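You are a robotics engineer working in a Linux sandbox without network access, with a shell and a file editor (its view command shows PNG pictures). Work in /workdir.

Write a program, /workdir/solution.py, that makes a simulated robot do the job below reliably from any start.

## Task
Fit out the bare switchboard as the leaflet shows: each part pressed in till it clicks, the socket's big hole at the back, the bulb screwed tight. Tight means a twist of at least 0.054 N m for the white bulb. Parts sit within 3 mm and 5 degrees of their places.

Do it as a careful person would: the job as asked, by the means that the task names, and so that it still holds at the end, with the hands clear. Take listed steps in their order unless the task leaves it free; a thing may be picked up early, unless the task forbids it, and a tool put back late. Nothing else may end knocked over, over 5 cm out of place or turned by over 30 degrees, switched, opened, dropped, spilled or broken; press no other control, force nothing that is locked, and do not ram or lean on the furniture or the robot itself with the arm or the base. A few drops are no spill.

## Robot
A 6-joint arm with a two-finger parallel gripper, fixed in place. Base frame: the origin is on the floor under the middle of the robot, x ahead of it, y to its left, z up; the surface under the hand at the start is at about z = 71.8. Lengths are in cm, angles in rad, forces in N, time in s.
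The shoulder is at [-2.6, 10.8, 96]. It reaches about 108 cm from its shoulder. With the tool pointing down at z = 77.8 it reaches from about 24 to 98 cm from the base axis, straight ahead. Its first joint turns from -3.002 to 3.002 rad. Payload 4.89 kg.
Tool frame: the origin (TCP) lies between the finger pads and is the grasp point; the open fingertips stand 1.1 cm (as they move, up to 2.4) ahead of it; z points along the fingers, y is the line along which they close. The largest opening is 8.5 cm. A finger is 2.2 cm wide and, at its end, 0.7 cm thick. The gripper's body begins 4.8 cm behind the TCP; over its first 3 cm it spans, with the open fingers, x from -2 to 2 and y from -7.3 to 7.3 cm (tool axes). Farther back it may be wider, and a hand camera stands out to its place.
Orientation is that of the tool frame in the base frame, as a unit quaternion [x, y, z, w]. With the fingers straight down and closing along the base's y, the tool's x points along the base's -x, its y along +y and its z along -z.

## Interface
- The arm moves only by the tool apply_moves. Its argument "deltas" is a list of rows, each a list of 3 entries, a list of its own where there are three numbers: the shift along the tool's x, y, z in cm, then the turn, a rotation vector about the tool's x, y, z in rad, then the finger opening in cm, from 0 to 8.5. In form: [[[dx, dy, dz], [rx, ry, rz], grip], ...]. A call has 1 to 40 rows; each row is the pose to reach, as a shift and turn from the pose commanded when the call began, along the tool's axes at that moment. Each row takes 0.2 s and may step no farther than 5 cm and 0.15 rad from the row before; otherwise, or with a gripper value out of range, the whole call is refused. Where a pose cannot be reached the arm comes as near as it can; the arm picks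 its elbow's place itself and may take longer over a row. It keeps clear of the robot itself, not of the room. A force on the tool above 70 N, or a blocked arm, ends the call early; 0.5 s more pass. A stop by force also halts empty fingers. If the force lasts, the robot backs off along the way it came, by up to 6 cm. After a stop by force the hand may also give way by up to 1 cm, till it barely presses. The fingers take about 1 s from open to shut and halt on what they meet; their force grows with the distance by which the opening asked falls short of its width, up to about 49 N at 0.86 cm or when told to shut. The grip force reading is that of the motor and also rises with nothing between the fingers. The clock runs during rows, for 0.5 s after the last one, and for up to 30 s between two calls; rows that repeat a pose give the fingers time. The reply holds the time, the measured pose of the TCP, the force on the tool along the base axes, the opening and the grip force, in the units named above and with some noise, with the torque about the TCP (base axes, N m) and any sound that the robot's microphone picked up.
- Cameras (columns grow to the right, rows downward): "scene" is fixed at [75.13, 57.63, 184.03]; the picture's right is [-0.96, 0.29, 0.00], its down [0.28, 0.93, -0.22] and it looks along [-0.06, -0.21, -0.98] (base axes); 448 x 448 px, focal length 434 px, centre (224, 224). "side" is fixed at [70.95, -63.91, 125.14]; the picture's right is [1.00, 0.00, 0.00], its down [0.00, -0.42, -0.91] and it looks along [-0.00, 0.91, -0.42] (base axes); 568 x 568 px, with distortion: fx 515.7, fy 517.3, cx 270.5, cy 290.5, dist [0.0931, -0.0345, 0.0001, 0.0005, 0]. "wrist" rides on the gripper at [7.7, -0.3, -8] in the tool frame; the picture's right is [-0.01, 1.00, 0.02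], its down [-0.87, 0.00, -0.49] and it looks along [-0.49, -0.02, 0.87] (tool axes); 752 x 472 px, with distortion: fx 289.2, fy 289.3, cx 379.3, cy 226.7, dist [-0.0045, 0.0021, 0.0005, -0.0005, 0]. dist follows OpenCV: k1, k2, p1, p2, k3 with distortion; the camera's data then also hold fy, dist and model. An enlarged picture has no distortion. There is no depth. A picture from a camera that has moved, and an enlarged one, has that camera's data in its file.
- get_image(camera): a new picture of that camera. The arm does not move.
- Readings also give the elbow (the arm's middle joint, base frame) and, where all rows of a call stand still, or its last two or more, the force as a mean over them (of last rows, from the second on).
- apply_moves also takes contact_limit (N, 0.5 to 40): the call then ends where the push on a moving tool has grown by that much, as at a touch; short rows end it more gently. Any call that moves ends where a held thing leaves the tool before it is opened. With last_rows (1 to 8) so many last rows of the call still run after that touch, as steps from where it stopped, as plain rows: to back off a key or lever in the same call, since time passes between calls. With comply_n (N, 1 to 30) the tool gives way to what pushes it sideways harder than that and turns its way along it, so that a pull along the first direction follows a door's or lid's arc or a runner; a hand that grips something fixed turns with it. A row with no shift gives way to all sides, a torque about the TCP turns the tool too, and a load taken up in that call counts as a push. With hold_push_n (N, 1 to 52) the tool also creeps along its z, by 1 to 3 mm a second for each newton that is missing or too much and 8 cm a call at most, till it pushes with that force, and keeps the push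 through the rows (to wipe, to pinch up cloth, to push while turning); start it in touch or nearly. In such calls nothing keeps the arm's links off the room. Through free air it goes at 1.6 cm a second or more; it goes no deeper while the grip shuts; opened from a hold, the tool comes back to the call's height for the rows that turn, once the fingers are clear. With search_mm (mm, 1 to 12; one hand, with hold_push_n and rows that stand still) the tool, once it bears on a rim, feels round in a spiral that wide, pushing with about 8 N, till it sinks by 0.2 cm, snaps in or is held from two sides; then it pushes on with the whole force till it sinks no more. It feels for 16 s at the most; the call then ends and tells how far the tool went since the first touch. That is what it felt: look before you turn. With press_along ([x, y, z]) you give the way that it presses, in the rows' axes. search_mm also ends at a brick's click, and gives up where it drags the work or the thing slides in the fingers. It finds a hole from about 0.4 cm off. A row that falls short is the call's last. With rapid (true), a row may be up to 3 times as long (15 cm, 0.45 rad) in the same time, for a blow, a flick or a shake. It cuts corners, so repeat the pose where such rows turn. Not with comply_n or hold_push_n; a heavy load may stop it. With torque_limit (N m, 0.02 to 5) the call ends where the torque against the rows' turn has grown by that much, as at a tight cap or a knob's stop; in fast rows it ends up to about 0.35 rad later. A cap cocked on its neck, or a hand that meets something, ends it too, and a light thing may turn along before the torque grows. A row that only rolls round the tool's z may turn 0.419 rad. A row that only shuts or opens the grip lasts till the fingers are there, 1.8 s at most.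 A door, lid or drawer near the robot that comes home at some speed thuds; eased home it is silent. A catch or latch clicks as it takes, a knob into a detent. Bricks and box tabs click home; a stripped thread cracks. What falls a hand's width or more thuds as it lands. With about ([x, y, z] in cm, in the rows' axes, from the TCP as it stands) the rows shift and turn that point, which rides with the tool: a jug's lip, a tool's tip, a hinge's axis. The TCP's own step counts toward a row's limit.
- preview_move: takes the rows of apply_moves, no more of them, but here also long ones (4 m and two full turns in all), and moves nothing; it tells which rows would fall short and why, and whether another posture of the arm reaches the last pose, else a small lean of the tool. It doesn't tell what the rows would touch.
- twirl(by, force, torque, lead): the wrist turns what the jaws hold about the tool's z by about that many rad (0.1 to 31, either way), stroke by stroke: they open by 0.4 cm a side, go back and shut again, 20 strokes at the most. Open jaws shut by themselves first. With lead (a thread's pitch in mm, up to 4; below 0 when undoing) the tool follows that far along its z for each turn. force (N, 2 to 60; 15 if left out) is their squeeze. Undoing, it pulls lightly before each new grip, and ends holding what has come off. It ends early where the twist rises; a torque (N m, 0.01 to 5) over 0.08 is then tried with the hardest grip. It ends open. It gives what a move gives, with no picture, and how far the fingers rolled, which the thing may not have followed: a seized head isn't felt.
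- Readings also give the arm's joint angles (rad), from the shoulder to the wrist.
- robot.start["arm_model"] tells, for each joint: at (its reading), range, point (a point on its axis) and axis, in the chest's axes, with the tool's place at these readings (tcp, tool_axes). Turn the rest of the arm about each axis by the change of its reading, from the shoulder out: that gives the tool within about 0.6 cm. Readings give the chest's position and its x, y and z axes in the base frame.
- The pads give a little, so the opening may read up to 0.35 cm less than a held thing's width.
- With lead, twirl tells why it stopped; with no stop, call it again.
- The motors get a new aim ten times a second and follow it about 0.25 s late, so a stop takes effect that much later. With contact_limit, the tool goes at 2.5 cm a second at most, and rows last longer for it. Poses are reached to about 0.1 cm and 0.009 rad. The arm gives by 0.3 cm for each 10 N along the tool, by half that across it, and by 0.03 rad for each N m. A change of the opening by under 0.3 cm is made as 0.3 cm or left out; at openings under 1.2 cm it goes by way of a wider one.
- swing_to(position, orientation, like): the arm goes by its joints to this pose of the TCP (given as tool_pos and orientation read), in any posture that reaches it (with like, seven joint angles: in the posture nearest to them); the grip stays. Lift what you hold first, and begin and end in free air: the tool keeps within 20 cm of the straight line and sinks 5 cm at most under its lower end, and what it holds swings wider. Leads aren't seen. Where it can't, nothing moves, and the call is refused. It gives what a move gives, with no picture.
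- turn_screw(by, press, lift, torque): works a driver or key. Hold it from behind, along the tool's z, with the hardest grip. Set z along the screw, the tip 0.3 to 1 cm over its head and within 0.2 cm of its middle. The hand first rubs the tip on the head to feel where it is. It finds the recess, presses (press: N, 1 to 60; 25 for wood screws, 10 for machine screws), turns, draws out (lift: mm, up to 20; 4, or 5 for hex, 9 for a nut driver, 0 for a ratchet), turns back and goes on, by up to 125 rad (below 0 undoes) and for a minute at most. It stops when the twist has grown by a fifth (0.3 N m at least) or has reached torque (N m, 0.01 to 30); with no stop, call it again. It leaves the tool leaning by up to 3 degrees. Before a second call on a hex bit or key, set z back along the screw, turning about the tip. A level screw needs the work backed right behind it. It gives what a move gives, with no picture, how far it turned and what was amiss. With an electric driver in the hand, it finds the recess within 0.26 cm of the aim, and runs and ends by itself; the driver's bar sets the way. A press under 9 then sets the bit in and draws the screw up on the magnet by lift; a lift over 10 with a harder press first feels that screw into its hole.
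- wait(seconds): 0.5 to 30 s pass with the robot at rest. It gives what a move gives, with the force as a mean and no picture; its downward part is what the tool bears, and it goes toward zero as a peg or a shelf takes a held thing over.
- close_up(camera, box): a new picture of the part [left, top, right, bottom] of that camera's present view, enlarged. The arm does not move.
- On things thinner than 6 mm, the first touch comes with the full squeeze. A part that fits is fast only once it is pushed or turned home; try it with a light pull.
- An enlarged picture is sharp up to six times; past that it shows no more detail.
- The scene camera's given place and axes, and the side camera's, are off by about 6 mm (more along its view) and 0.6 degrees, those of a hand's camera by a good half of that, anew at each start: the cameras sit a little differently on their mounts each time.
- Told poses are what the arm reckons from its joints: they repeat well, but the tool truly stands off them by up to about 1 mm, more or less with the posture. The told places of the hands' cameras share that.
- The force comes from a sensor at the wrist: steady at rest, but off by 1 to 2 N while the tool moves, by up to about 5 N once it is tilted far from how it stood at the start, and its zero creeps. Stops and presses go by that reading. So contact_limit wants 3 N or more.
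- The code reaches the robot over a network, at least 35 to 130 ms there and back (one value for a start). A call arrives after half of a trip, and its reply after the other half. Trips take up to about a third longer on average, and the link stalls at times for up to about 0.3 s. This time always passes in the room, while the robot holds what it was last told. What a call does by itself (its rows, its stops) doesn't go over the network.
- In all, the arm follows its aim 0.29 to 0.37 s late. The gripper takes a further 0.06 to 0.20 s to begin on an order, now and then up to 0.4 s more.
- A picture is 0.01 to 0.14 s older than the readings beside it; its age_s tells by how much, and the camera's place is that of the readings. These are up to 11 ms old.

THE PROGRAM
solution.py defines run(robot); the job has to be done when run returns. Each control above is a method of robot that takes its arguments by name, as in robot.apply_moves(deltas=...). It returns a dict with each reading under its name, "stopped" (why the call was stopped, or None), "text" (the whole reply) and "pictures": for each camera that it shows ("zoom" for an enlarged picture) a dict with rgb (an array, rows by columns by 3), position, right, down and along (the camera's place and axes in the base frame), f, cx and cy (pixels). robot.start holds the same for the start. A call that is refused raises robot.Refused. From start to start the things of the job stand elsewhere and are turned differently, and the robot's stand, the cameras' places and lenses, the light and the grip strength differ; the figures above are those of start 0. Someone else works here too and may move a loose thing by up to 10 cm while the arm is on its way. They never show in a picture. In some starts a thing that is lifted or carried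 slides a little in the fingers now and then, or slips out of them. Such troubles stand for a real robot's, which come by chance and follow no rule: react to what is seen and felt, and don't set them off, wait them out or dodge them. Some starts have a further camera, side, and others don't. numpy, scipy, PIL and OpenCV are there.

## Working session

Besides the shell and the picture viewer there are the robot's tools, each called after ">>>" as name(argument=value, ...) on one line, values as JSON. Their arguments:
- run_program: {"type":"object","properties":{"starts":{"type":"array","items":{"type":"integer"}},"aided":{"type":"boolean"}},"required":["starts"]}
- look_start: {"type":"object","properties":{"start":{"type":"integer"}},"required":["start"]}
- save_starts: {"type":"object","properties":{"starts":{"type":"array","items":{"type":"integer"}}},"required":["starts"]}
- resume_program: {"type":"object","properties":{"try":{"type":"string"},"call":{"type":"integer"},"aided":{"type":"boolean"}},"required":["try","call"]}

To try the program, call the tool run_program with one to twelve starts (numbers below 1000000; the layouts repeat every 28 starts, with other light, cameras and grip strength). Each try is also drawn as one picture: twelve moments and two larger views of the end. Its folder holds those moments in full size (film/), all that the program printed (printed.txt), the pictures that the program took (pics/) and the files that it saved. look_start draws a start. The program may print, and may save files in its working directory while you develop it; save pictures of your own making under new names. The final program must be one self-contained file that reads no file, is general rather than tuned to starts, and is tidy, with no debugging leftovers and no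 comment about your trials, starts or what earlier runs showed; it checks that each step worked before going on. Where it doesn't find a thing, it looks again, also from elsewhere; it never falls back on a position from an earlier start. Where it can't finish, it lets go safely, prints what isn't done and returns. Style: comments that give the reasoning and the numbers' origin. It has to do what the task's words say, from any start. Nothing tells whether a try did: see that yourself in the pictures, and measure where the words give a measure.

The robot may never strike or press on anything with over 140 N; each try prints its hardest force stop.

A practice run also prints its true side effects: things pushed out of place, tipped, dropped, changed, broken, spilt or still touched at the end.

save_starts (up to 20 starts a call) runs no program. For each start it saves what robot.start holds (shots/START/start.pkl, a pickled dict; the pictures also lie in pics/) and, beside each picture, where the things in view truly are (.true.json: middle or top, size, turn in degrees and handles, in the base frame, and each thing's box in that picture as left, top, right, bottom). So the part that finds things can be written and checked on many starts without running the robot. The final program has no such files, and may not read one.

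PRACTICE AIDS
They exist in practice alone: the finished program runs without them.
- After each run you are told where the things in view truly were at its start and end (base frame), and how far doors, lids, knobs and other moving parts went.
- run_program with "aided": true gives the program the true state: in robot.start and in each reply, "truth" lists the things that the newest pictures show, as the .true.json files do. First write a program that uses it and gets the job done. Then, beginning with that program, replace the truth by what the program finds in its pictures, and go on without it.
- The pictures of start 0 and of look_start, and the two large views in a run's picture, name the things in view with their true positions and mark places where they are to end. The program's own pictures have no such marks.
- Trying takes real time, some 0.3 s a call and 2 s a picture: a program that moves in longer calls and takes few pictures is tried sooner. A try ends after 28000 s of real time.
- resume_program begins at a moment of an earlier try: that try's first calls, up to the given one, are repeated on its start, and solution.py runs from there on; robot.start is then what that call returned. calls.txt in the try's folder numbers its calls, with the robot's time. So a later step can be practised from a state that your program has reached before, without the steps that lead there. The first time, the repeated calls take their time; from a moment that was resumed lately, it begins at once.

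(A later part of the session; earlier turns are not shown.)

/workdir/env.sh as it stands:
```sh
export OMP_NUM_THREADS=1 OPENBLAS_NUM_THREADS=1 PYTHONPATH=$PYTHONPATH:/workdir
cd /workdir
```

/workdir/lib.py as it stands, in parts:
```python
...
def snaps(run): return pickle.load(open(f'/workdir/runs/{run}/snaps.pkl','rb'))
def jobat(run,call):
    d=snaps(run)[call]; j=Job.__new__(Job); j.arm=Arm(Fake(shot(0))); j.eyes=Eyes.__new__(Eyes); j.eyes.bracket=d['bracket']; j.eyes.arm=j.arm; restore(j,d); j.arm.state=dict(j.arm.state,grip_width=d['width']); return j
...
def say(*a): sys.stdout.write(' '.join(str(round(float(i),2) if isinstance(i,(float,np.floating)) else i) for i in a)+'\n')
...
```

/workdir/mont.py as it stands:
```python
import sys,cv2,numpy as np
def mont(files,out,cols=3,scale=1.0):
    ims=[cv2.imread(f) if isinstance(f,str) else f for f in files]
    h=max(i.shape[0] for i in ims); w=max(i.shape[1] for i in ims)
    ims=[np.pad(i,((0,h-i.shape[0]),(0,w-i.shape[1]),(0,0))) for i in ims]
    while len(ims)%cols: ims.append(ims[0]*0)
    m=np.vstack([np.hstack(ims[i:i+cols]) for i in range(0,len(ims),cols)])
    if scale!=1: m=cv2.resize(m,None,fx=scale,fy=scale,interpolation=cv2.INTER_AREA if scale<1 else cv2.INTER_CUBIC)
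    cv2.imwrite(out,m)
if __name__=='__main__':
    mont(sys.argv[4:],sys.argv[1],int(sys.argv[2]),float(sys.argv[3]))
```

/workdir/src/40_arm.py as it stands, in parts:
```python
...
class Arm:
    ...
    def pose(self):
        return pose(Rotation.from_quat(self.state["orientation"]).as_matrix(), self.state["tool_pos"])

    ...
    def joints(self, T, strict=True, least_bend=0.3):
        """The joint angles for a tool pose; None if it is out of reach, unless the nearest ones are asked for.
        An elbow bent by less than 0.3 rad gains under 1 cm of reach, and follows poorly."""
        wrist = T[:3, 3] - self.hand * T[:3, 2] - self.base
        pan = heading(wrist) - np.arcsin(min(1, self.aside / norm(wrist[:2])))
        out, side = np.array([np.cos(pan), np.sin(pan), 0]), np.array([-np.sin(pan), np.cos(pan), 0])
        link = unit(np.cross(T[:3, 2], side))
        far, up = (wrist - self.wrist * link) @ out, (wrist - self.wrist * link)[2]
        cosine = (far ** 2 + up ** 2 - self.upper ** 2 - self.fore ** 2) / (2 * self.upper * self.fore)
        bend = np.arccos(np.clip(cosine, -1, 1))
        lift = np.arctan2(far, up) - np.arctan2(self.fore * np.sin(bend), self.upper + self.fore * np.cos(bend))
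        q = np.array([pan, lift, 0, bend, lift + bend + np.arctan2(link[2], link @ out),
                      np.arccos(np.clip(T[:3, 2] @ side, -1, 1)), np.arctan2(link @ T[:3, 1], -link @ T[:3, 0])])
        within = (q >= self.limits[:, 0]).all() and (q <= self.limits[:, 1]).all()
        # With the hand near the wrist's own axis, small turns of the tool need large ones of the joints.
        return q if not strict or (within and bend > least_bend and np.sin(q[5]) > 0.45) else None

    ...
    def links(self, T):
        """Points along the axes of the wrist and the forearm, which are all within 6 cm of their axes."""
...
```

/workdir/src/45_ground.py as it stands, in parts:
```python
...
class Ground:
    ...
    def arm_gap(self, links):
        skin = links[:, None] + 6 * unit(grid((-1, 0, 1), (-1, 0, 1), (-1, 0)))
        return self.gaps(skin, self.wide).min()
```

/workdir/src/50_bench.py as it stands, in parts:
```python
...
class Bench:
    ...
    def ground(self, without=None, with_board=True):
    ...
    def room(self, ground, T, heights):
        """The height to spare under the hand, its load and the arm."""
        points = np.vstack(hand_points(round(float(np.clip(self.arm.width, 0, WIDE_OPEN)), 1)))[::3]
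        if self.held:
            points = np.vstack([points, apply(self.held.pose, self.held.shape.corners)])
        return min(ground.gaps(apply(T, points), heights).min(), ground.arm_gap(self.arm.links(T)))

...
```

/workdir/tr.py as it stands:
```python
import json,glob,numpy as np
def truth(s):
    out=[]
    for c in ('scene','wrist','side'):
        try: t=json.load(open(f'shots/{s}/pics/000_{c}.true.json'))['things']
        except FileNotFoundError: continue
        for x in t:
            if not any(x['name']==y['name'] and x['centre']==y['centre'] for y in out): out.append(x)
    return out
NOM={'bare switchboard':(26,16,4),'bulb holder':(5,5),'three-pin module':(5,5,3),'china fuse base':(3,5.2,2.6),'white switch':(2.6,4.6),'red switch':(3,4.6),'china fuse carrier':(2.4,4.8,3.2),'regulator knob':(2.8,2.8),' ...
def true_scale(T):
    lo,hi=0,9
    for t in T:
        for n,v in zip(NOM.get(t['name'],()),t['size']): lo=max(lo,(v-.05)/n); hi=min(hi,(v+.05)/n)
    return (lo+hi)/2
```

>>> run_program(starts=[259,269,280,290,292,293,297,299,301,303,304,287])

```text
start 259: the program ran to its end; ended at 880 s after 513 calls; force stops 0; side effects: none; picture: runs/025_start259/film.png
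truly, at the start (base frame, cm): bare switchboard middle [83.1, 45.3, 74.5], turned -59.0 degrees; bulb holder middle [51.3, 80.0, 75.4], turned -57.0 degrees; three-pin module middle [46.7, 72.2, 74.8], turned -57.0 degrees; china fuse base middle [60.4, 61.0, 74.6], turned 118.0 degrees; pilot lamp middle [50.1, 62.4, 74.3], turned 129.0 degrees; white switch middle [38.6, 69.3, 74.7], turned 76.0 degrees; white switch middle [55.3, 50.2, 74.7], turned -84.0 degrees; fan regulator middle [53.1, 68.4, 75.0], turned -47.0 degrees; red switch middle [63.8, 56.7, 74.7], turned 106.0 degrees; china fuse carrier middle [62.4, 50.3, 74.5], turned 139.0 degrees; regulator knob middle [68.6, 69.5, 73.8], turned -170.0 degrees; blue adaptor middle [57.8, 73.3, 75.1], turned -46.0 degrees; white bulb middle [69.0, 61.4, 77.0], turned -90.0 degrees
truly, at the end (base frame, cm): bare switchboard middle [82.9, 45.2, 74.5], turned -58.0 degrees; bulb holder middle [81.2, 54.7, 77.3], turned -104.0 degrees; three-pin module middle [90.6, 39.5, 76.7], turned -58.0 degrees; china fuse base middle [84.9, 48.9, 76.5], turned 122.0 degrees; pilot lamp middle [87.4, 44.8, 76.6], turned 95.0 degrees; white switch middle [76.4, 47.7, 76.6], turned 122.0 degrees; white switch middle [73.8, 52.0, 76.6], turned -58.0 degrees; fan regulator middle [80.1, 41.7, 76.9], turned -59.0 degrees; red switch middle [84.0, 35.4, 76.6], turned 122.0 degrees; china fuse carrier middle [84.9, 48.9, 78.5], turned -58.0 degrees; regulator knob middle [80.1, 41.7, 78.7], turned 151.0 degrees; blue adaptor middle [90.8, 39.6, 78.7], turned -58.0 degrees; white bulb middle [81.3, 54.7, 81.6], turned 24.0 degrees
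truly, parts that move: matchbox tray slides from 0 (shut) to 38 (open) mm: 0 at the start, 0 to 0 on the way, 0 at the end
Each part has clicked in, and the bulb is tight.

start 269: the program ran to its end; ended at 1000 s after 552 calls; force stops 0; side effects: none; picture: runs/025_start269/film.png
truly, at the start (base frame, cm): bare switchboard middle [79.7, 25.9, 73.8], turned -44.0 degrees; bulb holder middle [42.1, 57.3, 74.6], turned -108.0 degrees; three-pin module middle [46.9, 64.7, 73.9], turned 0.0 degrees; china fuse base middle [58.1, 47.6, 73.9], turned 53.0 degrees; pilot lamp middle [50.6, 39.6, 73.6], turned -102.0 degrees; white switch middle [36.2, 54.7, 73.8], turned -91.0 degrees; white switch middle [53.4, 39.9, 74.0], turned -173.0 degrees; fan regulator middle [50.1, 53.8, 74.2], turned -73.0 degrees; red switch middle [59.7, 39.1, 74.0], turned 127.0 degrees; china fuse carrier middle [61.5, 52.4, 74.2], turned 131.0 degrees; regulator knob middle [44.8, 49.2, 73.6], turned -8.0 degrees; blue adaptor middle [56.7, 58.1, 74.3], turned -49.0 degrees; white bulb middle [80.0, 51.5, 73.7], turned 149.0 degrees
truly, at the end (base frame, cm): bare switchboard middle [79.7, 25.8, 73.8], turned -44.0 degrees; bulb holder middle [76.2, 33.5, 76.3], turned -122.0 degrees; three-pin module middle [87.5, 22.6, 75.7], turned -44.0 degrees; china fuse base middle [80.6, 29.4, 75.6], turned 136.0 degrees; pilot lamp middle [83.6, 26.4, 75.7], turned -112.0 degrees; white switch middle [73.6, 26.5, 75.7], turned -44.0 degrees; white switch middle [70.4, 29.6, 75.7], turned 136.0 degrees; fan regulator middle [78.1, 22.1, 75.9], turned -135.0 degrees; red switch middle [82.8, 17.6, 75.7], turned 136.0 degrees; china fuse carrier middle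 [80.6, 29.4, 77.3], turned 136.0 degrees; regulator knob middle [78.1, 22.1, 77.5], turned -82.0 degrees; blue adaptor middle [87.6, 22.7, 77.6], turned -44.0 degrees; white bulb middle [76.2, 33.6, 80.0], turned 122.0 degrees; fittings board middle [54.1, 51.0, 72.7], turned -49.0 degrees
truly, parts that move: black gas knob turns from 0 (shut) to 160 (open) degrees: 0 at the start, 0 to 0 on the way, 0 at the end; minus key slides from 0 (shut) to 2 (open) mm: -0 at the start, -0 to -0 on the way, -0 at the end
Each part has clicked in, and the bulb is tight.

start 280: the program ran to its end; ended at 879 s after 532 calls; force stops 0; side effects: none; picture: runs/025_start280/film.png
truly, at the start (base frame, cm): bare switchboard middle [69.4, 37.1, 73.7], turned -31.0 degrees; bulb holder middle [43.6, 61.9, 74.5], turned -55.0 degrees; three-pin module middle [47.6, 74.9, 74.0], turned -175.0 degrees; china fuse base middle [45.9, 54.1, 73.8], turned 121.0 degrees; pilot lamp middle [40.6, 51.1, 73.6], turned -44.0 degrees; white switch middle [31.2, 59.1, 73.2], turned 35.0 degrees; white switch middle [46.4, 47.6, 74.0], turned 136.0 degrees; fan regulator middle [39.2, 68.3, 74.2], turned -55.0 degrees; red switch middle [53.1, 50.0, 74.0], turned 32.0 degrees; china fuse carrier middle [53.3, 60.4, 74.1], turned 123.0 degrees; regulator knob middle [36.5, 60.8, 73.5], turned 100.0 degrees; blue adaptor middle [49.1, 66.6, 74.3], turned -55.0 degrees; white bulb middle [62.4, 59.3, 73.6], turned 160.0 degrees; fittings board middle [45.8, 59.8, 72.7], turned -55.0 degrees
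truly, at the end (base frame, cm): bare switchboard middle [69.1, 36.9, 73.7], turned -32.0 degrees; bulb holder middle [64.1, 43.8, 76.2], turned -73.0 degrees; three-pin module middle [77.6, 35.5, 75.7], turned -32.0 degrees; china fuse base middle [69.2, 40.6, 75.5], turned 148.0 degrees; pilot lamp middle [72.9, 38.4, 75.7], turned -169.0 degrees; white switch middle [63.0, 36.3, 75.6], turned -32.0 degrees; white switch middle [59.2, 38.7, 75.6], turned 148.0 degrees; fan regulator middle [68.4, 33.0, 75.8], turned -122.0 degrees; red switch middle [73.9, 29.6, 75.6], turned 148.0 degrees; china fuse carrier middle [69.2, 40.6, 77.3], turned 149.0 degrees; regulator knob middle [68.4, 33.0, 77.4], turned 25.0 degrees; blue adaptor middle [77.6, 35.6, 77.5], turned -32.0 degrees; white bulb middle [64.1, 43.8, 80.0], turned -89.0 degrees; fittings board middle [45.8, 59.8, 72.7], turned -55.0 degrees
truly, parts that move: matchbox tray slides from 0 (shut) to 34 (open) mm: 0 at the start, 0 to 0 on the way, 0 at the end
Trying again: stopped on the way: stopped in row 5: the held thing left the tool; the commanded pose is now the measured one.
Looking for the regulator.
Each part has clicked in, and the bulb is tight.

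start 290: the program ran to its end; ended at 972 s after 544 calls; force stops 0; side effects: none; picture: runs/025_start290/film.png
truly, at the start (base frame, cm): bare switchboard middle [82.2, 34.0, 74.3], turned -55.0 degrees; bulb holder middle [48.7, 66.4, 75.2], turned -150.0 degrees; three-pin module middle [38.4, 59.4, 74.4], turned 100.0 degrees; china fuse base middle [55.9, 46.9, 74.4], turned 79.0 degrees; pilot lamp middle [60.3, 40.8, 74.2], turned 106.0 degrees; white switch middle [41.6, 51.4, 74.6], turned -28.0 degrees; white switch middle [57.1, 38.2, 74.6], turned 121.0 degrees; fan regulator middle [52.5, 52.5, 74.8], turned 106.0 degrees; red switch middle [64.5, 42.3, 74.6], turned 40.0 degrees; china fuse carrier middle [50.2, 44.4, 74.3], turned -169.0 degrees; regulator knob middle [46.1, 50.8, 74.1], turned 43.0 degrees; blue adaptor middle [60.7, 63.4, 74.1], turned -135.0 degrees; white bulb middle [65.9, 61.9, 74.2], turned -68.0 degrees
truly, at the end (base frame, cm): bare switchboard middle [82.2, 34.1, 74.3], turned -55.0 degrees; bulb holder middle [80.2, 42.7, 76.9], turned 175.0 degrees; three-pin module middle [89.6, 29.1, 76.4], turned -55.0 degrees; china fuse base middle [83.8, 37.5, 76.2], turned 125.0 degrees; pilot lamp middle [86.4, 33.8, 76.3], turned -51.0 degrees; white switch middle [73.5, 39.8, 76.3], turned -55.0 degrees; white switch middle [76.2, 36.0, 76.3], turned 124.0 degrees; fan regulator middle [79.8, 30.7, 76.6], turned 34.0 degrees; red switch middle [83.7, 25.1, 76.3], turned -55.0 degrees; china fuse carrier middle [83.8, 37.5, 78.1], turned -55.0 degrees; regulator knob middle [79.8, 30.7, 78.2], turned 17.0 degrees; blue adaptor middle [89.7, 29.2, 78.2], turned -55.0 degrees; white bulb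 middle [80.2, 42.7, 80.9], turned -147.0 degrees; fittings board middle [53.9, 52.1, 73.2], turned -43.0 degrees
truly, parts that move: matchbox tray slides from 0 (shut) to 35 (open) mm: 0 at the start, 0 to 0 on the way, 0 at the end
Each part has clicked in, and the bulb is tight.

start 292: the program ran to its end; ended at 954 s after 536 calls; force stops 0; side effects: none; picture: runs/025_start292/film.png
truly, at the start (base frame, cm): bare switchboard middle [70.7, 48.4, 73.4], turned -36.0 degrees; bulb holder middle [45.0, 73.9, 74.3], turned -55.0 degrees; three-pin module middle [44.7, 90.5, 73.5], turned 4.0 degrees; china fuse base middle [55.4, 66.9, 73.5], turned 31.0 degrees; pilot lamp middle [53.3, 54.4, 72.5], turned -91.0 degrees; white switch middle [33.0, 74.3, 73.7], turned -107.0 degrees; white switch middle [50.2, 58.9, 73.7], turned 163.0 degrees; fan regulator middle [34.7, 82.2, 73.9], turned 88.0 degrees; red switch middle [48.5, 68.9, 73.7], turned 149.0 degrees; china fuse carrier middle [39.1, 71.7, 73.4], turned 37.0 degrees; regulator knob middle [43.7, 63.7, 73.2], turned -149.0 degrees; blue adaptor middle [47.7, 81.1, 74.0], turned -40.0 degrees; white bulb middle [59.1, 71.2, 75.8], turned 142.0 degrees
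truly, at the end (base frame, cm): bare switchboard middle [70.7, 48.3, 73.4], turned -36.0 degrees; bulb holder middle [65.9, 55.8, 76.0], turned -31.0 degrees; three-pin module middle [79.4, 46.2, 75.5], turned -36.0 degrees; china fuse base middle [71.1, 52.1, 75.3], turned -36.0 degrees; pilot lamp middle [74.7, 49.5, 75.4], turned 149.0 degrees; white switch middle [60.6, 50.8, 75.4], turned -35.0 degrees; white switch middle [64.3, 48.1, 75.4], turned 144.0 degrees; fan regulator middle [69.6, 44.3, 75.6], turned 54.0 degrees; red switch middle [75.2, 40.3, 75.4], turned 144.0 degrees; china fuse carrier middle [71.1, 52.1, 77.1], turned 145.0 degrees; regulator knob middle [69.6, 44.3, 77.3], turned -155.0 degrees; blue adaptor middle [79.5, 46.3, 77.4], turned -36.0 degrees; white bulb middle [65.9, 55.8, 80.0], turned -92.0 degrees
truly, parts that move: matchbox tray slides from 0 (shut) to 34 (open) mm: 0 at the start, 0 to 0 on the way, 0 at the end
Each part has clicked in, and the bulb is tight.

start 293: the program ran to its end; ended at 901 s after 519 calls; force stops 1, the hardest at 70 N; side effects: none; picture: runs/025_start293/film.png
truly, at the start (base frame, cm): bare switchboard middle [75.0, 41.3, 74.3], turned -141.0 degrees; bulb holder middle [50.8, 72.1, 75.2], turned -11.0 degrees; three-pin module middle [56.0, 80.7, 74.6], turned 120.0 degrees; china fuse base middle [57.0, 59.5, 74.4], turned 100.0 degrees; pilot lamp middle [44.7, 55.3, 73.7], turned -156.0 degrees; white switch middle [39.4, 67.5, 74.6], turned -164.0 degrees; white switch middle [56.5, 46.3, 74.6], turned -89.0 degrees; fan regulator middle [55.3, 65.4, 74.8], turned -179.0 degrees; red switch middle [60.3, 54.5, 74.6], turned 122.0 degrees; china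 fuse carrier middle [65.1, 63.6, 74.7], turned 124.0 degrees; regulator knob middle [44.3, 61.0, 74.0], turned -177.0 degrees; blue adaptor middle [60.4, 70.8, 74.9], turned -53.0 degrees; white bulb middle [69.6, 56.8, 76.9], turned 93.0 degrees
truly, at the end (base frame, cm): bare switchboard middle [74.3, 41.2, 74.3], turned -141.0 degrees; bulb holder middle [83.7, 44.2, 77.2], turned -3.0 degrees; three-pin module middle [69.5, 32.6, 76.6], turned -140.0 degrees; china fuse base middle [78.3, 39.7, 76.4], turned 39.0 degrees; pilot lamp middle [74.4, 36.6, 76.5], turned 166.0 degrees; white switch middle [75.9, 48.1, 76.5], turned 39.0 degrees; white switch middle [79.9, 51.4, 76.5], turned -141.0 degrees; fan regulator middle [70.3, 43.6, 76.8], turned -141.0 degrees; red switch middle [64.4, 38.8, 76.5], turned 39.0 degrees; china fuse carrier middle [78.3, 39.7, 78.4], turned 39.0 degrees; regulator knob middle [70.3, 43.6, 78.6], turned -172.0 degrees; blue adaptor middle [69.6, 32.5, 78.6], turned -141.0 degrees; white bulb middle [83.7, 44.2, 81.7], turned -102.0 degrees
truly, parts that move: matchbox tray slides from 0 (shut) to 37 (open) mm: 0 at the start, 0 to 0 on the way, 0 at the end
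Each part has clicked in, and the bulb is tight.

start 297: the program ran to its end; ended at 963 s after 556 calls; force stops 1, the hardest at 70 N; side effects: none; picture: runs/025_start297/film.png
truly, at the start (base frame, cm): bare switchboard middle [79.7, 25.9, 73.8], turned -44.0 degrees; bulb holder middle [42.1, 57.3, 74.6], turned -108.0 degrees; three-pin module middle [46.9, 64.7, 73.9], turned 0.0 degrees; china fuse base middle [58.1, 47.6, 73.9], turned 53.0 degrees; pilot lamp middle [50.6, 39.6, 73.6], turned -102.0 degrees; white switch middle [36.2, 54.7, 73.8], turned -91.0 degrees; white switch middle [53.4, 39.9, 74.0], turned -173.0 degrees; fan regulator middle [50.1, 53.8, 74.2], turned -73.0 degrees; red switch middle [59.7, 39.1, 74.0], turned 127.0 degrees; china fuse carrier middle [61.5, 52.4, 74.2], turned 131.0 degrees; regulator knob middle [44.8, 49.2, 73.6], turned -8.0 degrees; blue adaptor middle [56.7, 58.1, 74.3], turned -49.0 degrees; white bulb middle [80.0, 51.5, 73.7], turned 149.0 degrees
truly, at the end (base frame, cm): bare switchboard middle [79.5, 25.8, 73.8], turned -45.0 degrees; bulb holder middle [76.1, 33.5, 76.3], turned -153.0 degrees; three-pin module middle [87.3, 22.5, 75.7], turned -44.0 degrees; china fuse base middle [80.4, 29.3, 75.6], turned 135.0 degrees; pilot lamp middle [83.4, 26.3, 75.7], turned -143.0 degrees; white switch middle [73.5, 26.5, 75.7], turned -45.0 degrees; white switch middle [70.3, 29.6, 75.7], turned 135.0 degrees; fan regulator middle [77.9, 22.2, 75.9], turned -135.0 degrees; red switch middle [82.5, 17.6, 75.7], turned 135.0 degrees; china fuse carrier middle [80.4, 29.3, 77.3], turned 135.0 degrees; regulator knob middle [77.9, 22.2, 77.5], turned -37.0 degrees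; blue adaptor middle [87.4, 22.6, 77.6], turned -45.0 degrees; white bulb middle [76.1, 33.5, 80.0], turned 122.0 degrees; fittings board middle [54.1, 51.0, 72.7], turned -49.0 degrees
truly, parts that move: matchbox tray slides from 0 (shut) to 37 (open) mm: 0 at the start, 0 to 0 on the way, 0 at the end; black gas knob turns from 0 (shut) to 160 (open) degrees: 0 at the start, 0 to 0 on the way, 0 at the end
Trying again: the adaptor is no longer where it was.
Each part has clicked in, and the bulb is tight.

start 299: the program ran to its end; ended at 859 s after 484 calls; force stops 0; side effects: none; picture: runs/025_start299/film.png
truly, at the start (base frame, cm): bare switchboard middle [63.7, 45.3, 73.4], turned -34.0 degrees; bulb holder middle [38.4, 70.8, 74.3], turned -79.0 degrees; three-pin module middle [36.1, 88.9, 73.4], turned -177.0 degrees; china fuse base middle [45.0, 65.2, 73.5], turned 160.0 degrees; pilot lamp middle [32.9, 65.7, 73.2], turned 34.0 degrees; white switch middle [25.6, 68.8, 73.7], turned -107.0 degrees; white switch middle [46.4, 54.5, 73.7], turned -55.0 degrees; fan regulator middle [29.2, 75.3, 73.9], turned -28.0 degrees; red switch middle [50.7, 60.9, 73.7], turned -110.0 degrees; china fuse carrier middle [48.1, 71.8, 73.8], turned 141.0 degrees; regulator knob middle [33.7, 61.9, 73.1], turned -129.0 degrees; blue adaptor middle [44.2, 82.7, 73.2], turned -60.0 degrees; white bulb middle [54.1, 67.0, 75.8], turned -91.0 degrees
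truly, at the end (base frame, cm): bare switchboard middle [63.8, 45.3, 73.4], turned -34.0 degrees; bulb holder middle [58.5, 53.1, 76.1], turned -113.0 degrees; three-pin module middle [72.9, 43.3, 75.5], turned -34.0 degrees; china fuse base middle [64.0, 49.4, 75.3], turned 146.0 degrees; pilot lamp middle [67.9, 46.7, 75.5], turned 81.0 degrees; white switch middle [53.0, 47.7, 75.5], turned -34.0 degrees; white switch middle [57.1, 44.9, 75.5], turned -34.0 degrees; fan regulator middle [62.7, 41.1, 75.7], turned -124.0 degrees; red switch middle [68.6, 37.1, 75.5], turned 146.0 degrees; china fuse carrier middle [64.0, 49.4, 77.3], turned 146.0 degrees; regulator knob middle [62.7, 41.1, 77.4], turned 167.0 degrees; blue adaptor middle [72.9, 43.4, 77.5], turned -34.0 degrees; white bulb middle [58.5, 53.1, 80.3], turned 50.0 degrees
truly, parts that move: matchbox tray slides from 0 (shut) to 38 (open) mm: 0 at the start, 0 to 0 on the way, 0 at the end
Each part has clicked in, and the bulb is tight.

start 301: the program ran to its end; ended at 1065 s after 592 calls; force stops 0; side effects: none; picture: runs/025_start301/film.png
truly, at the start (base frame, cm): bare switchboard middle [89.9, 35.4, 73.8], turned -54.0 degrees; bulb holder middle [63.5, 62.8, 74.7], turned 103.0 degrees; three-pin module middle [55.5, 56.0, 74.1], turned -68.0 degrees; china fuse base middle [65.2, 54.7, 73.9], turned -157.0 degrees; pilot lamp middle [58.3, 50.6, 74.0], turned 83.0 degrees; white switch middle [52.0, 65.2, 74.0], turned -109.0 degrees; white switch middle [67.2, 44.7, 74.0], turned 63.0 degrees; fan regulator middle [64.2, 74.5, 74.3], turned -109.0 degrees; red switch middle [72.0, 51.9, 74.0], turned -14.0 degrees; china fuse carrier middle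 [73.3, 60.8, 74.2], turned 127.0 degrees; regulator knob middle [48.3, 62.1, 73.5], turned -21.0 degrees; blue adaptor middle [56.1, 71.5, 74.4], turned -158.0 degrees; white bulb middle [78.2, 54.5, 76.3], turned -140.0 degrees
truly, at the end (base frame, cm): bare switchboard middle [89.7, 35.7, 73.8], turned -52.0 degrees; bulb holder middle [87.0, 45.1, 76.6], turned 92.0 degrees; three-pin module middle [98.1, 30.8, 76.0], turned -52.0 degrees; china fuse base middle [91.3, 39.6, 75.8], turned 128.0 degrees; pilot lamp middle [94.3, 35.7, 76.0], turned 76.0 degrees; white switch middle [79.8, 41.5, 76.0], turned -52.0 degrees; white switch middle [82.9, 37.5, 76.0], turned 128.0 degrees; fan regulator middle [87.3, 31.8, 76.2], turned -143.0 degrees; red switch middle [91.9, 25.9, 76.0], turned -52.0 degrees; china fuse carrier middle [91.3, 39.6, 77.8], turned 128.0 degrees; regulator knob middle [87.3, 31.8, 78.0], turned -59.0 degrees; blue adaptor middle [98.3, 30.9, 78.1], turned -53.0 degrees; white bulb middle [87.0, 45.1, 81.0], turned 53.0 degrees
truly, parts that move: matchbox tray slides from 0 (shut) to 34 (open) mm: 0 at the start, 0 to 0 on the way, 0 at the end
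Trying again: stopped on the way: stopped in row 5: the held thing left the tool; the commanded pose is now the measured one.
Looking for the fuse carrier.
Trying again: stopped on the way: stopped in row 13: the held thing left the tool; the commanded pose is now the measured one.
Looking for the adaptor.
Each part has clicked in, and the bulb is tight.

start 303: the program ran to its end; ended at 987 s after 540 calls; force stops 0; side effects: none; picture: runs/025_start303/film.png
truly, at the start (base frame, cm): bare switchboard middle [77.5, 55.4, 73.3], turned -48.0 degrees; bulb holder middle [35.7, 74.5, 74.2], turned 170.0 degrees; three-pin module middle [39.9, 82.1, 73.6], turned -60.0 degrees; china fuse base middle [47.6, 66.4, 73.4], turned 70.0 degrees; pilot lamp middle [44.0, 59.7, 73.6], turned 33.0 degrees; white switch middle [31.6, 68.3, 73.6], turned 35.0 degrees; white switch middle [48.0, 58.0, 73.6], turned 0.0 degrees; fan regulator middle [40.9, 70.2, 73.8], turned -41.0 degrees; red switch middle [55.0, 63.7, 73.6], turned 144.0 degrees; china fuse carrier middle [54.3, 73.8, 73.7], turned 146.0 degrees; regulator knob middle [30.2, 76.8, 72.3], turned 19.0 degrees; blue adaptor middle [53.6, 84.0, 72.8], turned 14.0 degrees; white bulb middle [63.6, 74.2, 73.7], turned 99.0 degrees
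truly, at the end (base frame, cm): bare switchboard middle [77.2, 55.5, 73.3], turned -47.0 degrees; bulb holder middle [73.9, 64.2, 76.0], turned 151.0 degrees; three-pin module middle [85.6, 51.5, 75.5], turned -47.0 degrees; china fuse base middle [78.4, 59.3, 75.3], turned 133.0 degrees; pilot lamp middle [81.6, 55.9, 75.4], turned 30.0 degrees; white switch middle [70.7, 56.6, 75.4], turned -47.0 degrees; white switch middle [67.4, 60.2, 75.4], turned -47.0 degrees; fan regulator middle [75.3, 51.6, 75.7], turned -48.0 degrees; red switch middle [80.1, 46.4, 75.4], turned 133.0 degrees; china fuse carrier middle [78.4, 59.3, 77.2], turned 133.0 degrees; regulator knob middle [75.3, 51.6, 77.4], turned 76.0 degrees; blue adaptor middle [85.8, 51.6, 77.4], turned -48.0 degrees; white bulb middle [73.9, 64.2, 80.2], turned -67.0 degrees
truly, parts that move: brass gas spindle turns from 0 (shut) to 160 (open) degrees: 0 at the start, 0 to 0 on the way, 0 at the end; matchbox tray slides from 0 (shut) to 35 (open) mm: 0 at the start, 0 to 0 on the way, 0 at the end
Each part has clicked in, and the bulb is tight.

start 304: the program ran to its end; ended at 986 s after 525 calls; force stops 0; side effects: none; picture: runs/025_start304/film.png
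truly, at the start (base frame, cm): bare switchboard middle [70.8, 42.3, 73.4], turned -37.0 degrees; bulb holder middle [33.4, 61.5, 74.2], turned 146.0 degrees; three-pin module middle [37.7, 77.4, 73.7], turned -73.0 degrees; china fuse base middle [51.9, 57.6, 73.5], turned 101.0 degrees; pilot lamp middle [57.5, 55.0, 72.4], turned -44.0 degrees; white switch middle [26.9, 62.5, 73.6], turned 107.0 degrees; white switch middle [42.6, 46.4, 72.8], turned 30.0 degrees; fan regulator middle [32.7, 71.9, 73.8], turned -61.0 degrees; red switch middle [44.4, 62.8, 73.6], turned -27.0 degrees; china fuse carrier middle [49.3, 67.4, 73.8], turned 139.0 degrees; regulator knob middle [38.0, 53.6, 73.1], turned 13.0 degrees; blue adaptor middle [43.0, 72.3, 74.0], turned -37.0 degrees; white bulb middle [55.3, 62.9, 75.8], turned 45.0 degrees
truly, at the end (base frame, cm): bare switchboard middle [70.7, 42.3, 73.4], turned -37.0 degrees; bulb holder middle [66.0, 50.1, 76.0], turned 129.0 degrees; three-pin module middle [79.5, 39.9, 75.5], turned -37.0 degrees; china fuse base middle [71.2, 46.2, 75.3], turned -37.0 degrees; pilot lamp middle [74.8, 43.4, 75.4], turned -86.0 degrees; white switch middle [60.3, 45.1, 75.4], turned 143.0 degrees; white switch middle [64.2, 42.2, 75.4], turned -37.0 degrees; fan regulator middle [69.5, 38.2, 75.6], turned -127.0 degrees; red switch middle [75.1, 34.0, 75.4], turned -37.0 degrees; china fuse carrier middle [71.2, 46.2, 77.2], turned 143.0 degrees; regulator knob middle [69.5, 38.2, 77.3], turned -7.0 degrees; blue adaptor middle [79.6, 40.0, 77.4], turned -37.0 degrees; white bulb middle [66.0, 50.1, 80.1], turned -58.0 degrees; fittings board middle [41.9, 64.2, 72.2], turned -37.0 degrees
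truly, parts that move: power key slides from 0 (shut) to 2 (open) mm: -0 at the start, -0 to -0 on the way, -0 at the end; plus key slides from 0 (shut) to 2 (open) mm: -0 at the start, -0 to -0 on the way, -0 at the end; matchbox tray slides from 0 (shut) to 33 (open) mm: 0 at the start, 0 to 0 on the way, 0 at the end; minus key slides from 0 (shut) to 2 (open) mm: -0 at the start, -0 to -0 on the way, -0 at the end
Trying again: no place to look from.
Trying again: no place to look from.
Trying again: no place to look from.
Trying again: no place to look from.
Trying again: no place to look from.
Trying again: no place to look from.
Trying again: no place to look from.
Trying again: no place to look from.
Each part has clicked in, and the bulb is tight.

start 287: the program ran to its end; ended at 1516 s after 604 calls; force stops 0; side effects: sb carrier broken; picture: runs/025_start287/film.png
truly, at the start (base frame, cm): bare switchboard middle [83.1, 45.3, 74.5], turned -59.0 degrees; bulb holder middle [51.3, 80.0, 75.4], turned -57.0 degrees; three-pin module middle [46.7, 72.2, 74.8], turned -57.0 degrees; china fuse base middle [60.4, 61.0, 74.6], turned 118.0 degrees; pilot lamp middle [50.1, 62.4, 74.3], turned 129.0 degrees; white switch middle [38.6, 69.3, 74.7], turned 76.0 degrees; white switch middle [55.3, 50.2, 74.7], turned -84.0 degrees; fan regulator middle [53.1, 68.4, 75.0], turned -47.0 degrees; red switch middle [63.8, 56.7, 74.7], turned 106.0 degrees; china fuse carrier middle [62.4, 50.3, 74.5], turned 139.0 degrees; regulator knob middle [68.6, 69.5, 73.8], turned -170.0 degrees; blue adaptor middle [57.8, 73.3, 75.1], turned -46.0 degrees; white bulb middle [69.0, 61.4, 77.0], turned -90.0 degrees
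truly, at the end (base frame, cm): bare switchboard middle [83.0, 45.3, 74.5], turned -58.0 degrees; bulb holder middle [81.4, 54.7, 77.3], turned -101.0 degrees; three-pin module middle [90.8, 39.6, 76.7], turned -58.0 degrees; china fuse base middle [85.0, 49.0, 76.5], turned 122.0 degrees; pilot lamp middle [87.5, 44.8, 76.6], turned 124.0 degrees; white switch middle [76.6, 47.7, 76.6], turned 122.0 degrees; white switch middle [73.9, 52.0, 76.6], turned -58.0 degrees; fan regulator middle [80.3, 41.7, 76.9], turned -59.0 degrees; red switch middle [84.2, 35.4, 76.6], turned 122.0 degrees; china fuse carrier middle [2835.8, -1658.9, -5998.6], turned -39.0 degrees; regulator knob middle [68.7, 69.5, 73.8], turned -170.0 degrees; blue adaptor middle [57.8, 73.3, 75.1], turned -46.0 degrees; white bulb middle [69.0, 61.4, 77.0], turned -90.0 degrees
truly, parts that move: matchbox tray slides from 0 (shut) to 38 (open) mm: 0 at the start, 0 to 0 on the way, 0 at the end
Trying again: the socket has slipped out of the fingers.
Looking for the socket.
Trying again: the fuse carrier has slipped out of the fingers.
Looking for the fuse carrier.
Looking for the fuse carrier.
Looking for the fuse carrier.
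Giving up: the fuse carrier is nowhere to be seen.
Not done: the fuse carrier is not fitted; the knob is not fitted; the adaptor is not fitted; the bulb is not fitted.
```

```bash
cd /workdir; ./lg 025_start287 "== fuse carrier" 16 170; echo; ./lg 025_start287 "== socket" 16 170; echo;  grep -B8 -A14 -m1 "no place" runs/025_start304/log.txt | cut -c1-170; echo; ./lg 025_start297 "== adaptor" 32 150
```

```text
411 == fuse carrier 737.5 147.04
415 seen [(fuse carrier, 0.9, 109)] 14
415 plan False 3.74 [42.76 66. ] 5.06 6.26
417 last look 0.65 [ 0.05 -0.02 0. ]
420 grip 5.06 5.04 52.9 [-0.36 0.24 0.45]
421 weight -0.87
423 held 0.88 0.88 [ 0.02 -0.04 0.01] [ 0. -0.1 -0.1]
426 held 0.77 0.77 [ 0. -0.02 -0.01] [ 0. -0. -0.]
428 set down [-0.03 0.01 -0.08] 0.0 66.08
435 seen [(fuse carrier, 0.84, 0)] 14
435 plan True 0.03 [0. 0.] 1.47 2.67
437 last look 0.94 [0.04 0.01 0. ]
440 grip 1.47 1.49 55.7 [-0.53 -0.23 0.73]
441 weight -0.85
442 stop: stopped in row 3: the held thing left the tool
442 !! Trying again: the fuse carrier has slipped out of the fingers.
443 heard: crash 793.9

101 == socket 209.2 66.32
105 seen [(socket, 0.95, 0), (regulator, 0.88, 0)] 9
105 plan True 0.57 [0. 0.] 5.27 6.47
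107 last look 0.98 [-0.03 0.01 0. ]
110 grip 5.27 5.23 53.4 [-0.42 0.13 0.58]
111 weight -1.18
112 stop: stopped in row 3: the held thing left the tool
112 !! Trying again: the socket has slipped out of the fingers.
116 board 0.96 [ 0. 0.01 -0. ]
116 !! Looking for the socket.
118 board 0.96 [ 0. -0. -0.]
122 seen [(regulator, 0.91, 0), (white switch, 0.91, 0), (adaptor, 0.95, 0), (pilot lamp, 0.86, 89), (socket, 0.88, 0)] 12
126 seen [(regulator, 0.94, 0), (adaptor, 0.97, 0), (socket, 0.94, 0)] 13
126 plan True 0.57 [0. 0.] 5.27 6.47
128 last look 0.98 [-0.02 0. 0. ]
131 grip 5.27 5.23 54.9 [ 0.2 -0.71 0.12]
132 weight -0.97

139     seen [('pilot lamp', 0.86, 78)] 4
139     plan False 3.57 [17.49 66.  ] 2.1 3.3
141     last look 0.73 [ 0.02  0.08 -0.  ]
144     grip 2.1 2.06 51.0 [ 0.17 -0.1   0.2 ]
145     weight -0.7
147     held 0.93 0.93 [ 0.    0.04 -0.  ] [ 0.  -0.   0.1]
149     held 0.97 0.97 [ 0.    0.01 -0.  ] [-0. -0. -0.]
151     set down [ 0.02 -0.03  0.09] 0.0 66.18
154 !! Trying again: no place to look from.
156 !! Trying again: no place to look from.
158 !! Trying again: no place to look from.
160 !! Trying again: no place to look from.
162 !! Trying again: no place to look from.
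164 !! Trying again: no place to look from.
166 !! Trying again: no place to look from.
168 !! Trying again: no place to look from.
172     board 0.93 [-0.03  0.01 -0.  ]
176     seen [('red switch', 0.92, 0), ('pilot lamp', 0.86, 0)] 4
176     plan True 0.81 [0. 0.] 2.1 3.3
178     last look 0.97 [-0.02  0.01  0.  ]
181     grip 2.1 2.06 50.8 [-0.05 -0.17  0.72]
182     weight -0.51
184     held 0.97 0.97 [-0.02  0.05 -0.02] [-0.  0. -0.]

459 == adaptor 740.9 115.44
463 seen [(adaptor, 0.96, 0)] 0
463 plan True 0.19 [0. 0.] 3.38 4.58
465 last look 0.94 [ 0. -0.02 -0. ]
468 grip 3.38 3.36 59.5 [-0.18 -0.46 1.33]
469 weight -0.15
471 held 0.87 0.87 [0.01 0.01 0.01] [ 0. 0. -0.]
474 held 0.91 0.91 [-0.01 0. 0. ] [ 0. 0. -0.]
475 board 0.92 [0.02 0.04 0.01]
478 touch 1.1 [-0. 0.01] 0.03
479 light push 1.01
480 firmer push 0.57
481 push 20 0.52 [-5.41 -1.57 18.5 ] None
482 push 28 0.35 [-7.07 -1.53 26.58] None
483 push 32 0.34 [-6.16 -1.09 31.7 ] None
484 push 36 0.32 [-5.53 -2.07 35.86] None
485 push 40 0.32 [-4.72 -0.08 40.04] None
486 push 45 0.3 [-3.11 -0.74 44.6 ] None
487 push 52 -0.04 [-0.22 0.9 48.31] None
495 last look 0.32 [-0.03 -0.09 0. ]
495 !! Trying again: the adaptor is no longer where it was.
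499 board 0.84 [-0.15 -0.1 0. ]
503 seen [(adaptor, 0.91, 3)] 2
505 last look 0.91 [-0.12 -0.02 -0. ]
508 grip 3.62 3.67 59.3 [-0.49 -0.12 -0.44]
509 push 20 0.52 [-3.9 -0.98 17.2 ] None
510 push 28 0.39 [-3.44 0.01 25.66] None
511 heard: snap 825.1
511 push 32 0.02 [-1.91 -0.18 28.28] None
520 board 0.77 [-0. 0.07 0. ]
520 seated 0.91 [-0.03 -0.03 0.15] [ 0. 0. -0.01]
520 == bulb 839.0 122.4
524 seen [(bulb, 0.84, 75)] 3
```

```bash
cd /workdir; . ./env.sh; for d in runs/025*; do grep " grip " $d/log.txt | tail -1; done | cut -c1-40 | paste - - -; cat > exp/u7.py <<'E'
from lib import *
run='025_start304'
S=snaps(run)
for c in (151,154,156,168,170):
    j=jobat(run,c);  j.arm.state=S[c]['reply']; j.arm.aim=j.arm.pose
    arm,g=j.arm,j.ground()
    say(c,arm.pose[:3,3],arm.joints(arm.pose,strict=False),arm.joints(arm.pose,least_bend=.15) is not None,np.array(arm.state['joint angles']),[round(j.room(g,arm.pose,h),1) for h in (g.tight,g.wide,g.roomy)],g.arm_gap(arm.links(arm.pose)))
say(arm.limits.T)
run='025_start287'; S=snaps(run)
for c in (112,113,441,442,443): say(c,S[c]['reply']['text'][:420].replace('\n','; '))
E
python3 exp/u7.py
```

```text
477     grip 4.68 4.67 27.2 [ 0.13 -0.07	524     grip 4.13 4.16 20.4 [ 0.2   0.01	506     grip 4.16 4.11 17.5 [ 0.15 -0.32
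440     grip 1.47 1.49 55.7 [-0.53 -0.23	518     grip 4.32 4.23 30.2 [ 0.11 -0.09	506     grip 4.34 4.35 22.0 [-0.05 -0.28
493     grip 4.8 4.85 30.1 [ 0.43 -0.12 	529     grip 4.13 4.13 23.4 [0.5  0.14 0	457     grip 4.54 4.56 26.7 [-0.35  0.1 
556     grip 4.75 4.64 20.9 [-0.35  0.23	504     grip 4.52 4.49 20.3 [-0.27  0.39	499     grip 4.45 4.41 20.4 [0.24 0.08 0
151 [45.94 52.75 74.9 ] [0.36 1.   0.   1.97 3.42 0.46 2.06] False [0.36 1.   0.   1.97 3.42 0.47 2.07] [np.float64(0.1), np.float64(0.1), np.float64(-0.4)] 3.06
154 [42.9  48.77 79.9 ] [0.31 0.82 0.   2.17 3.33 0.44 1.95] False [0.31 0.82 0.   2.17 3.33 0.44 1.95] [np.float64(4.8), np.float64(4.6), np.float64(3.8)] 8.95
156 [41.36 46.82 87.27] [0.28 0.57 0.   2.28 3.13 0.43 1.88] False [0.28 0.57 0.   2.27 3.13 0.43 1.88] [np.float64(13.7), np.float64(13.7), np.float64(11.7)] 16.94
168 [32.28 34.87 90.29] [-0.01  0.05  0.    2.62  2.32  0.44  1.18] False [-0.02  0.05  0.    2.62  2.32  0.45  1.19] [np.float64(17.2), np.float64(17.2), np.float64(17.2)] 22.74
170 [30.79 32.89 90.82] [-0.09 -0.06  0.    2.64  2.09  0.47  1.03] True [-0.09 -0.07  0.    2.64  2.09  0.47  1.03] [np.float64(17.7), np.float64(17.7), np.float64(17.7)] 23.27
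[[-2.91 -0.2   0.    0.09 -1.09 -2.91 -2.99]
 [ 2.91  1.89  0.    2.8   4.7   2.91  2.99]]
112 time: 230.0; tool_pos: [46.64, 72.05, 81.18]; orientation: [0.476, 0.88, -0.001, 0.002]; contact_force: [0.0, 0.2, -1.1]; ft_torque: [-0.03, 0.01, -0.01]; grip_width: 3.65; grasp_force: 0.6; joint angles: [0.895, 0.977, 0.0, 0.969, 1.944, 1.576, 1.888]; elbow: [27.5, 27.9, 119.81]; joints allow a turn about the tool's z of: [1.047, -4.887]; chest position: [0.01, -0.01, 95.99]; chest axes: [[1.0, 0.0, 0.0], [0.0, 1.0, 0.0], [0.
113 time: 231.1; tool_pos: [46.65, 72.06, 81.19]; orientation: [0.476, 0.88, -0.001, 0.002]; contact_force: [-0.5, 0.3, -1.2]; mean force: [-0.43, 0.19, -1.18]; ft_torque: [-0.05, -0.06, -0.01]; grip_width: 0.0; grasp_force: 40.8; joint angles: [0.895, 0.977, 0.0, 0.969, 1.944, 1.576, 1.888]; elbow: [27.5, 27.9, 119.81]; joints allow a turn about the tool's z of: [1.047, -4.887]; chest position: [0.01, -0.01, 95.99]; chest axes: [[1
441 time: 791.5; tool_pos: [50.76, 59.13, 79.03]; orientation: [-0.602, 0.799, 0.002, 0.001]; contact_force: [0.2, -0.1, -1.6]; ft_torque: [0.02, 0.03, 0.0]; grip_width: 1.49; grasp_force: 55.6; joint angles: [0.74, 0.805, 0.0, 1.37, 2.176, 1.569, -0.552]; elbow: [28.1, 21.2, 125.5]; joints allow a turn about the tool's z of: [3.491, -2.443]; chest position: [0.0, 0.01, 96.0]; chest axes: [[1.0, 0.0, 0.0], [0.0, 1.0, 0.0], [0.0, 0.
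442 time: 792.8; tool_pos: [50.81, 59.12, 81.52]; orientation: [-0.602, 0.799, 0.001, 0.001]; contact_force: [0.2, 0.0, -0.7]; ft_torque: [0.01, 0.03, 0.0]; grip_width: 0.0; grasp_force: 27.0; joint angles: [0.74, 0.771, 0.0, 1.358, 2.133, 1.569, -0.552]; elbow: [27.4, 20.49, 126.5]; joints allow a turn about the tool's z of: [3.491, -2.443]; chest position: [0.0, 0.01, 96.0]; chest axes: [[1.0, 0.0, 0.0], [0.0, 1.0, 0.0], [0.0, 0.
443 time: 793.9; tool_pos: [50.81, 59.12, 81.51]; orientation: [-0.602, 0.799, 0.002, 0.001]; contact_force: [0.0, 0.2, -0.8]; mean force: [0.2, 0.0, -0.74]; ft_torque: [-0.02, 0.0, 0.01]; grip_width: 0.0; grasp_force: 44.6; joint angles: [0.74, 0.771, 0.0, 1.358, 2.131, 1.569, -0.552]; elbow: [27.4, 20.49, 126.5]; joints allow a turn about the tool's z of: [3.491, -2.443]; chest position: [0.0, 0.01, 96.0]; chest axes: [[1.0, 0.0, 
```

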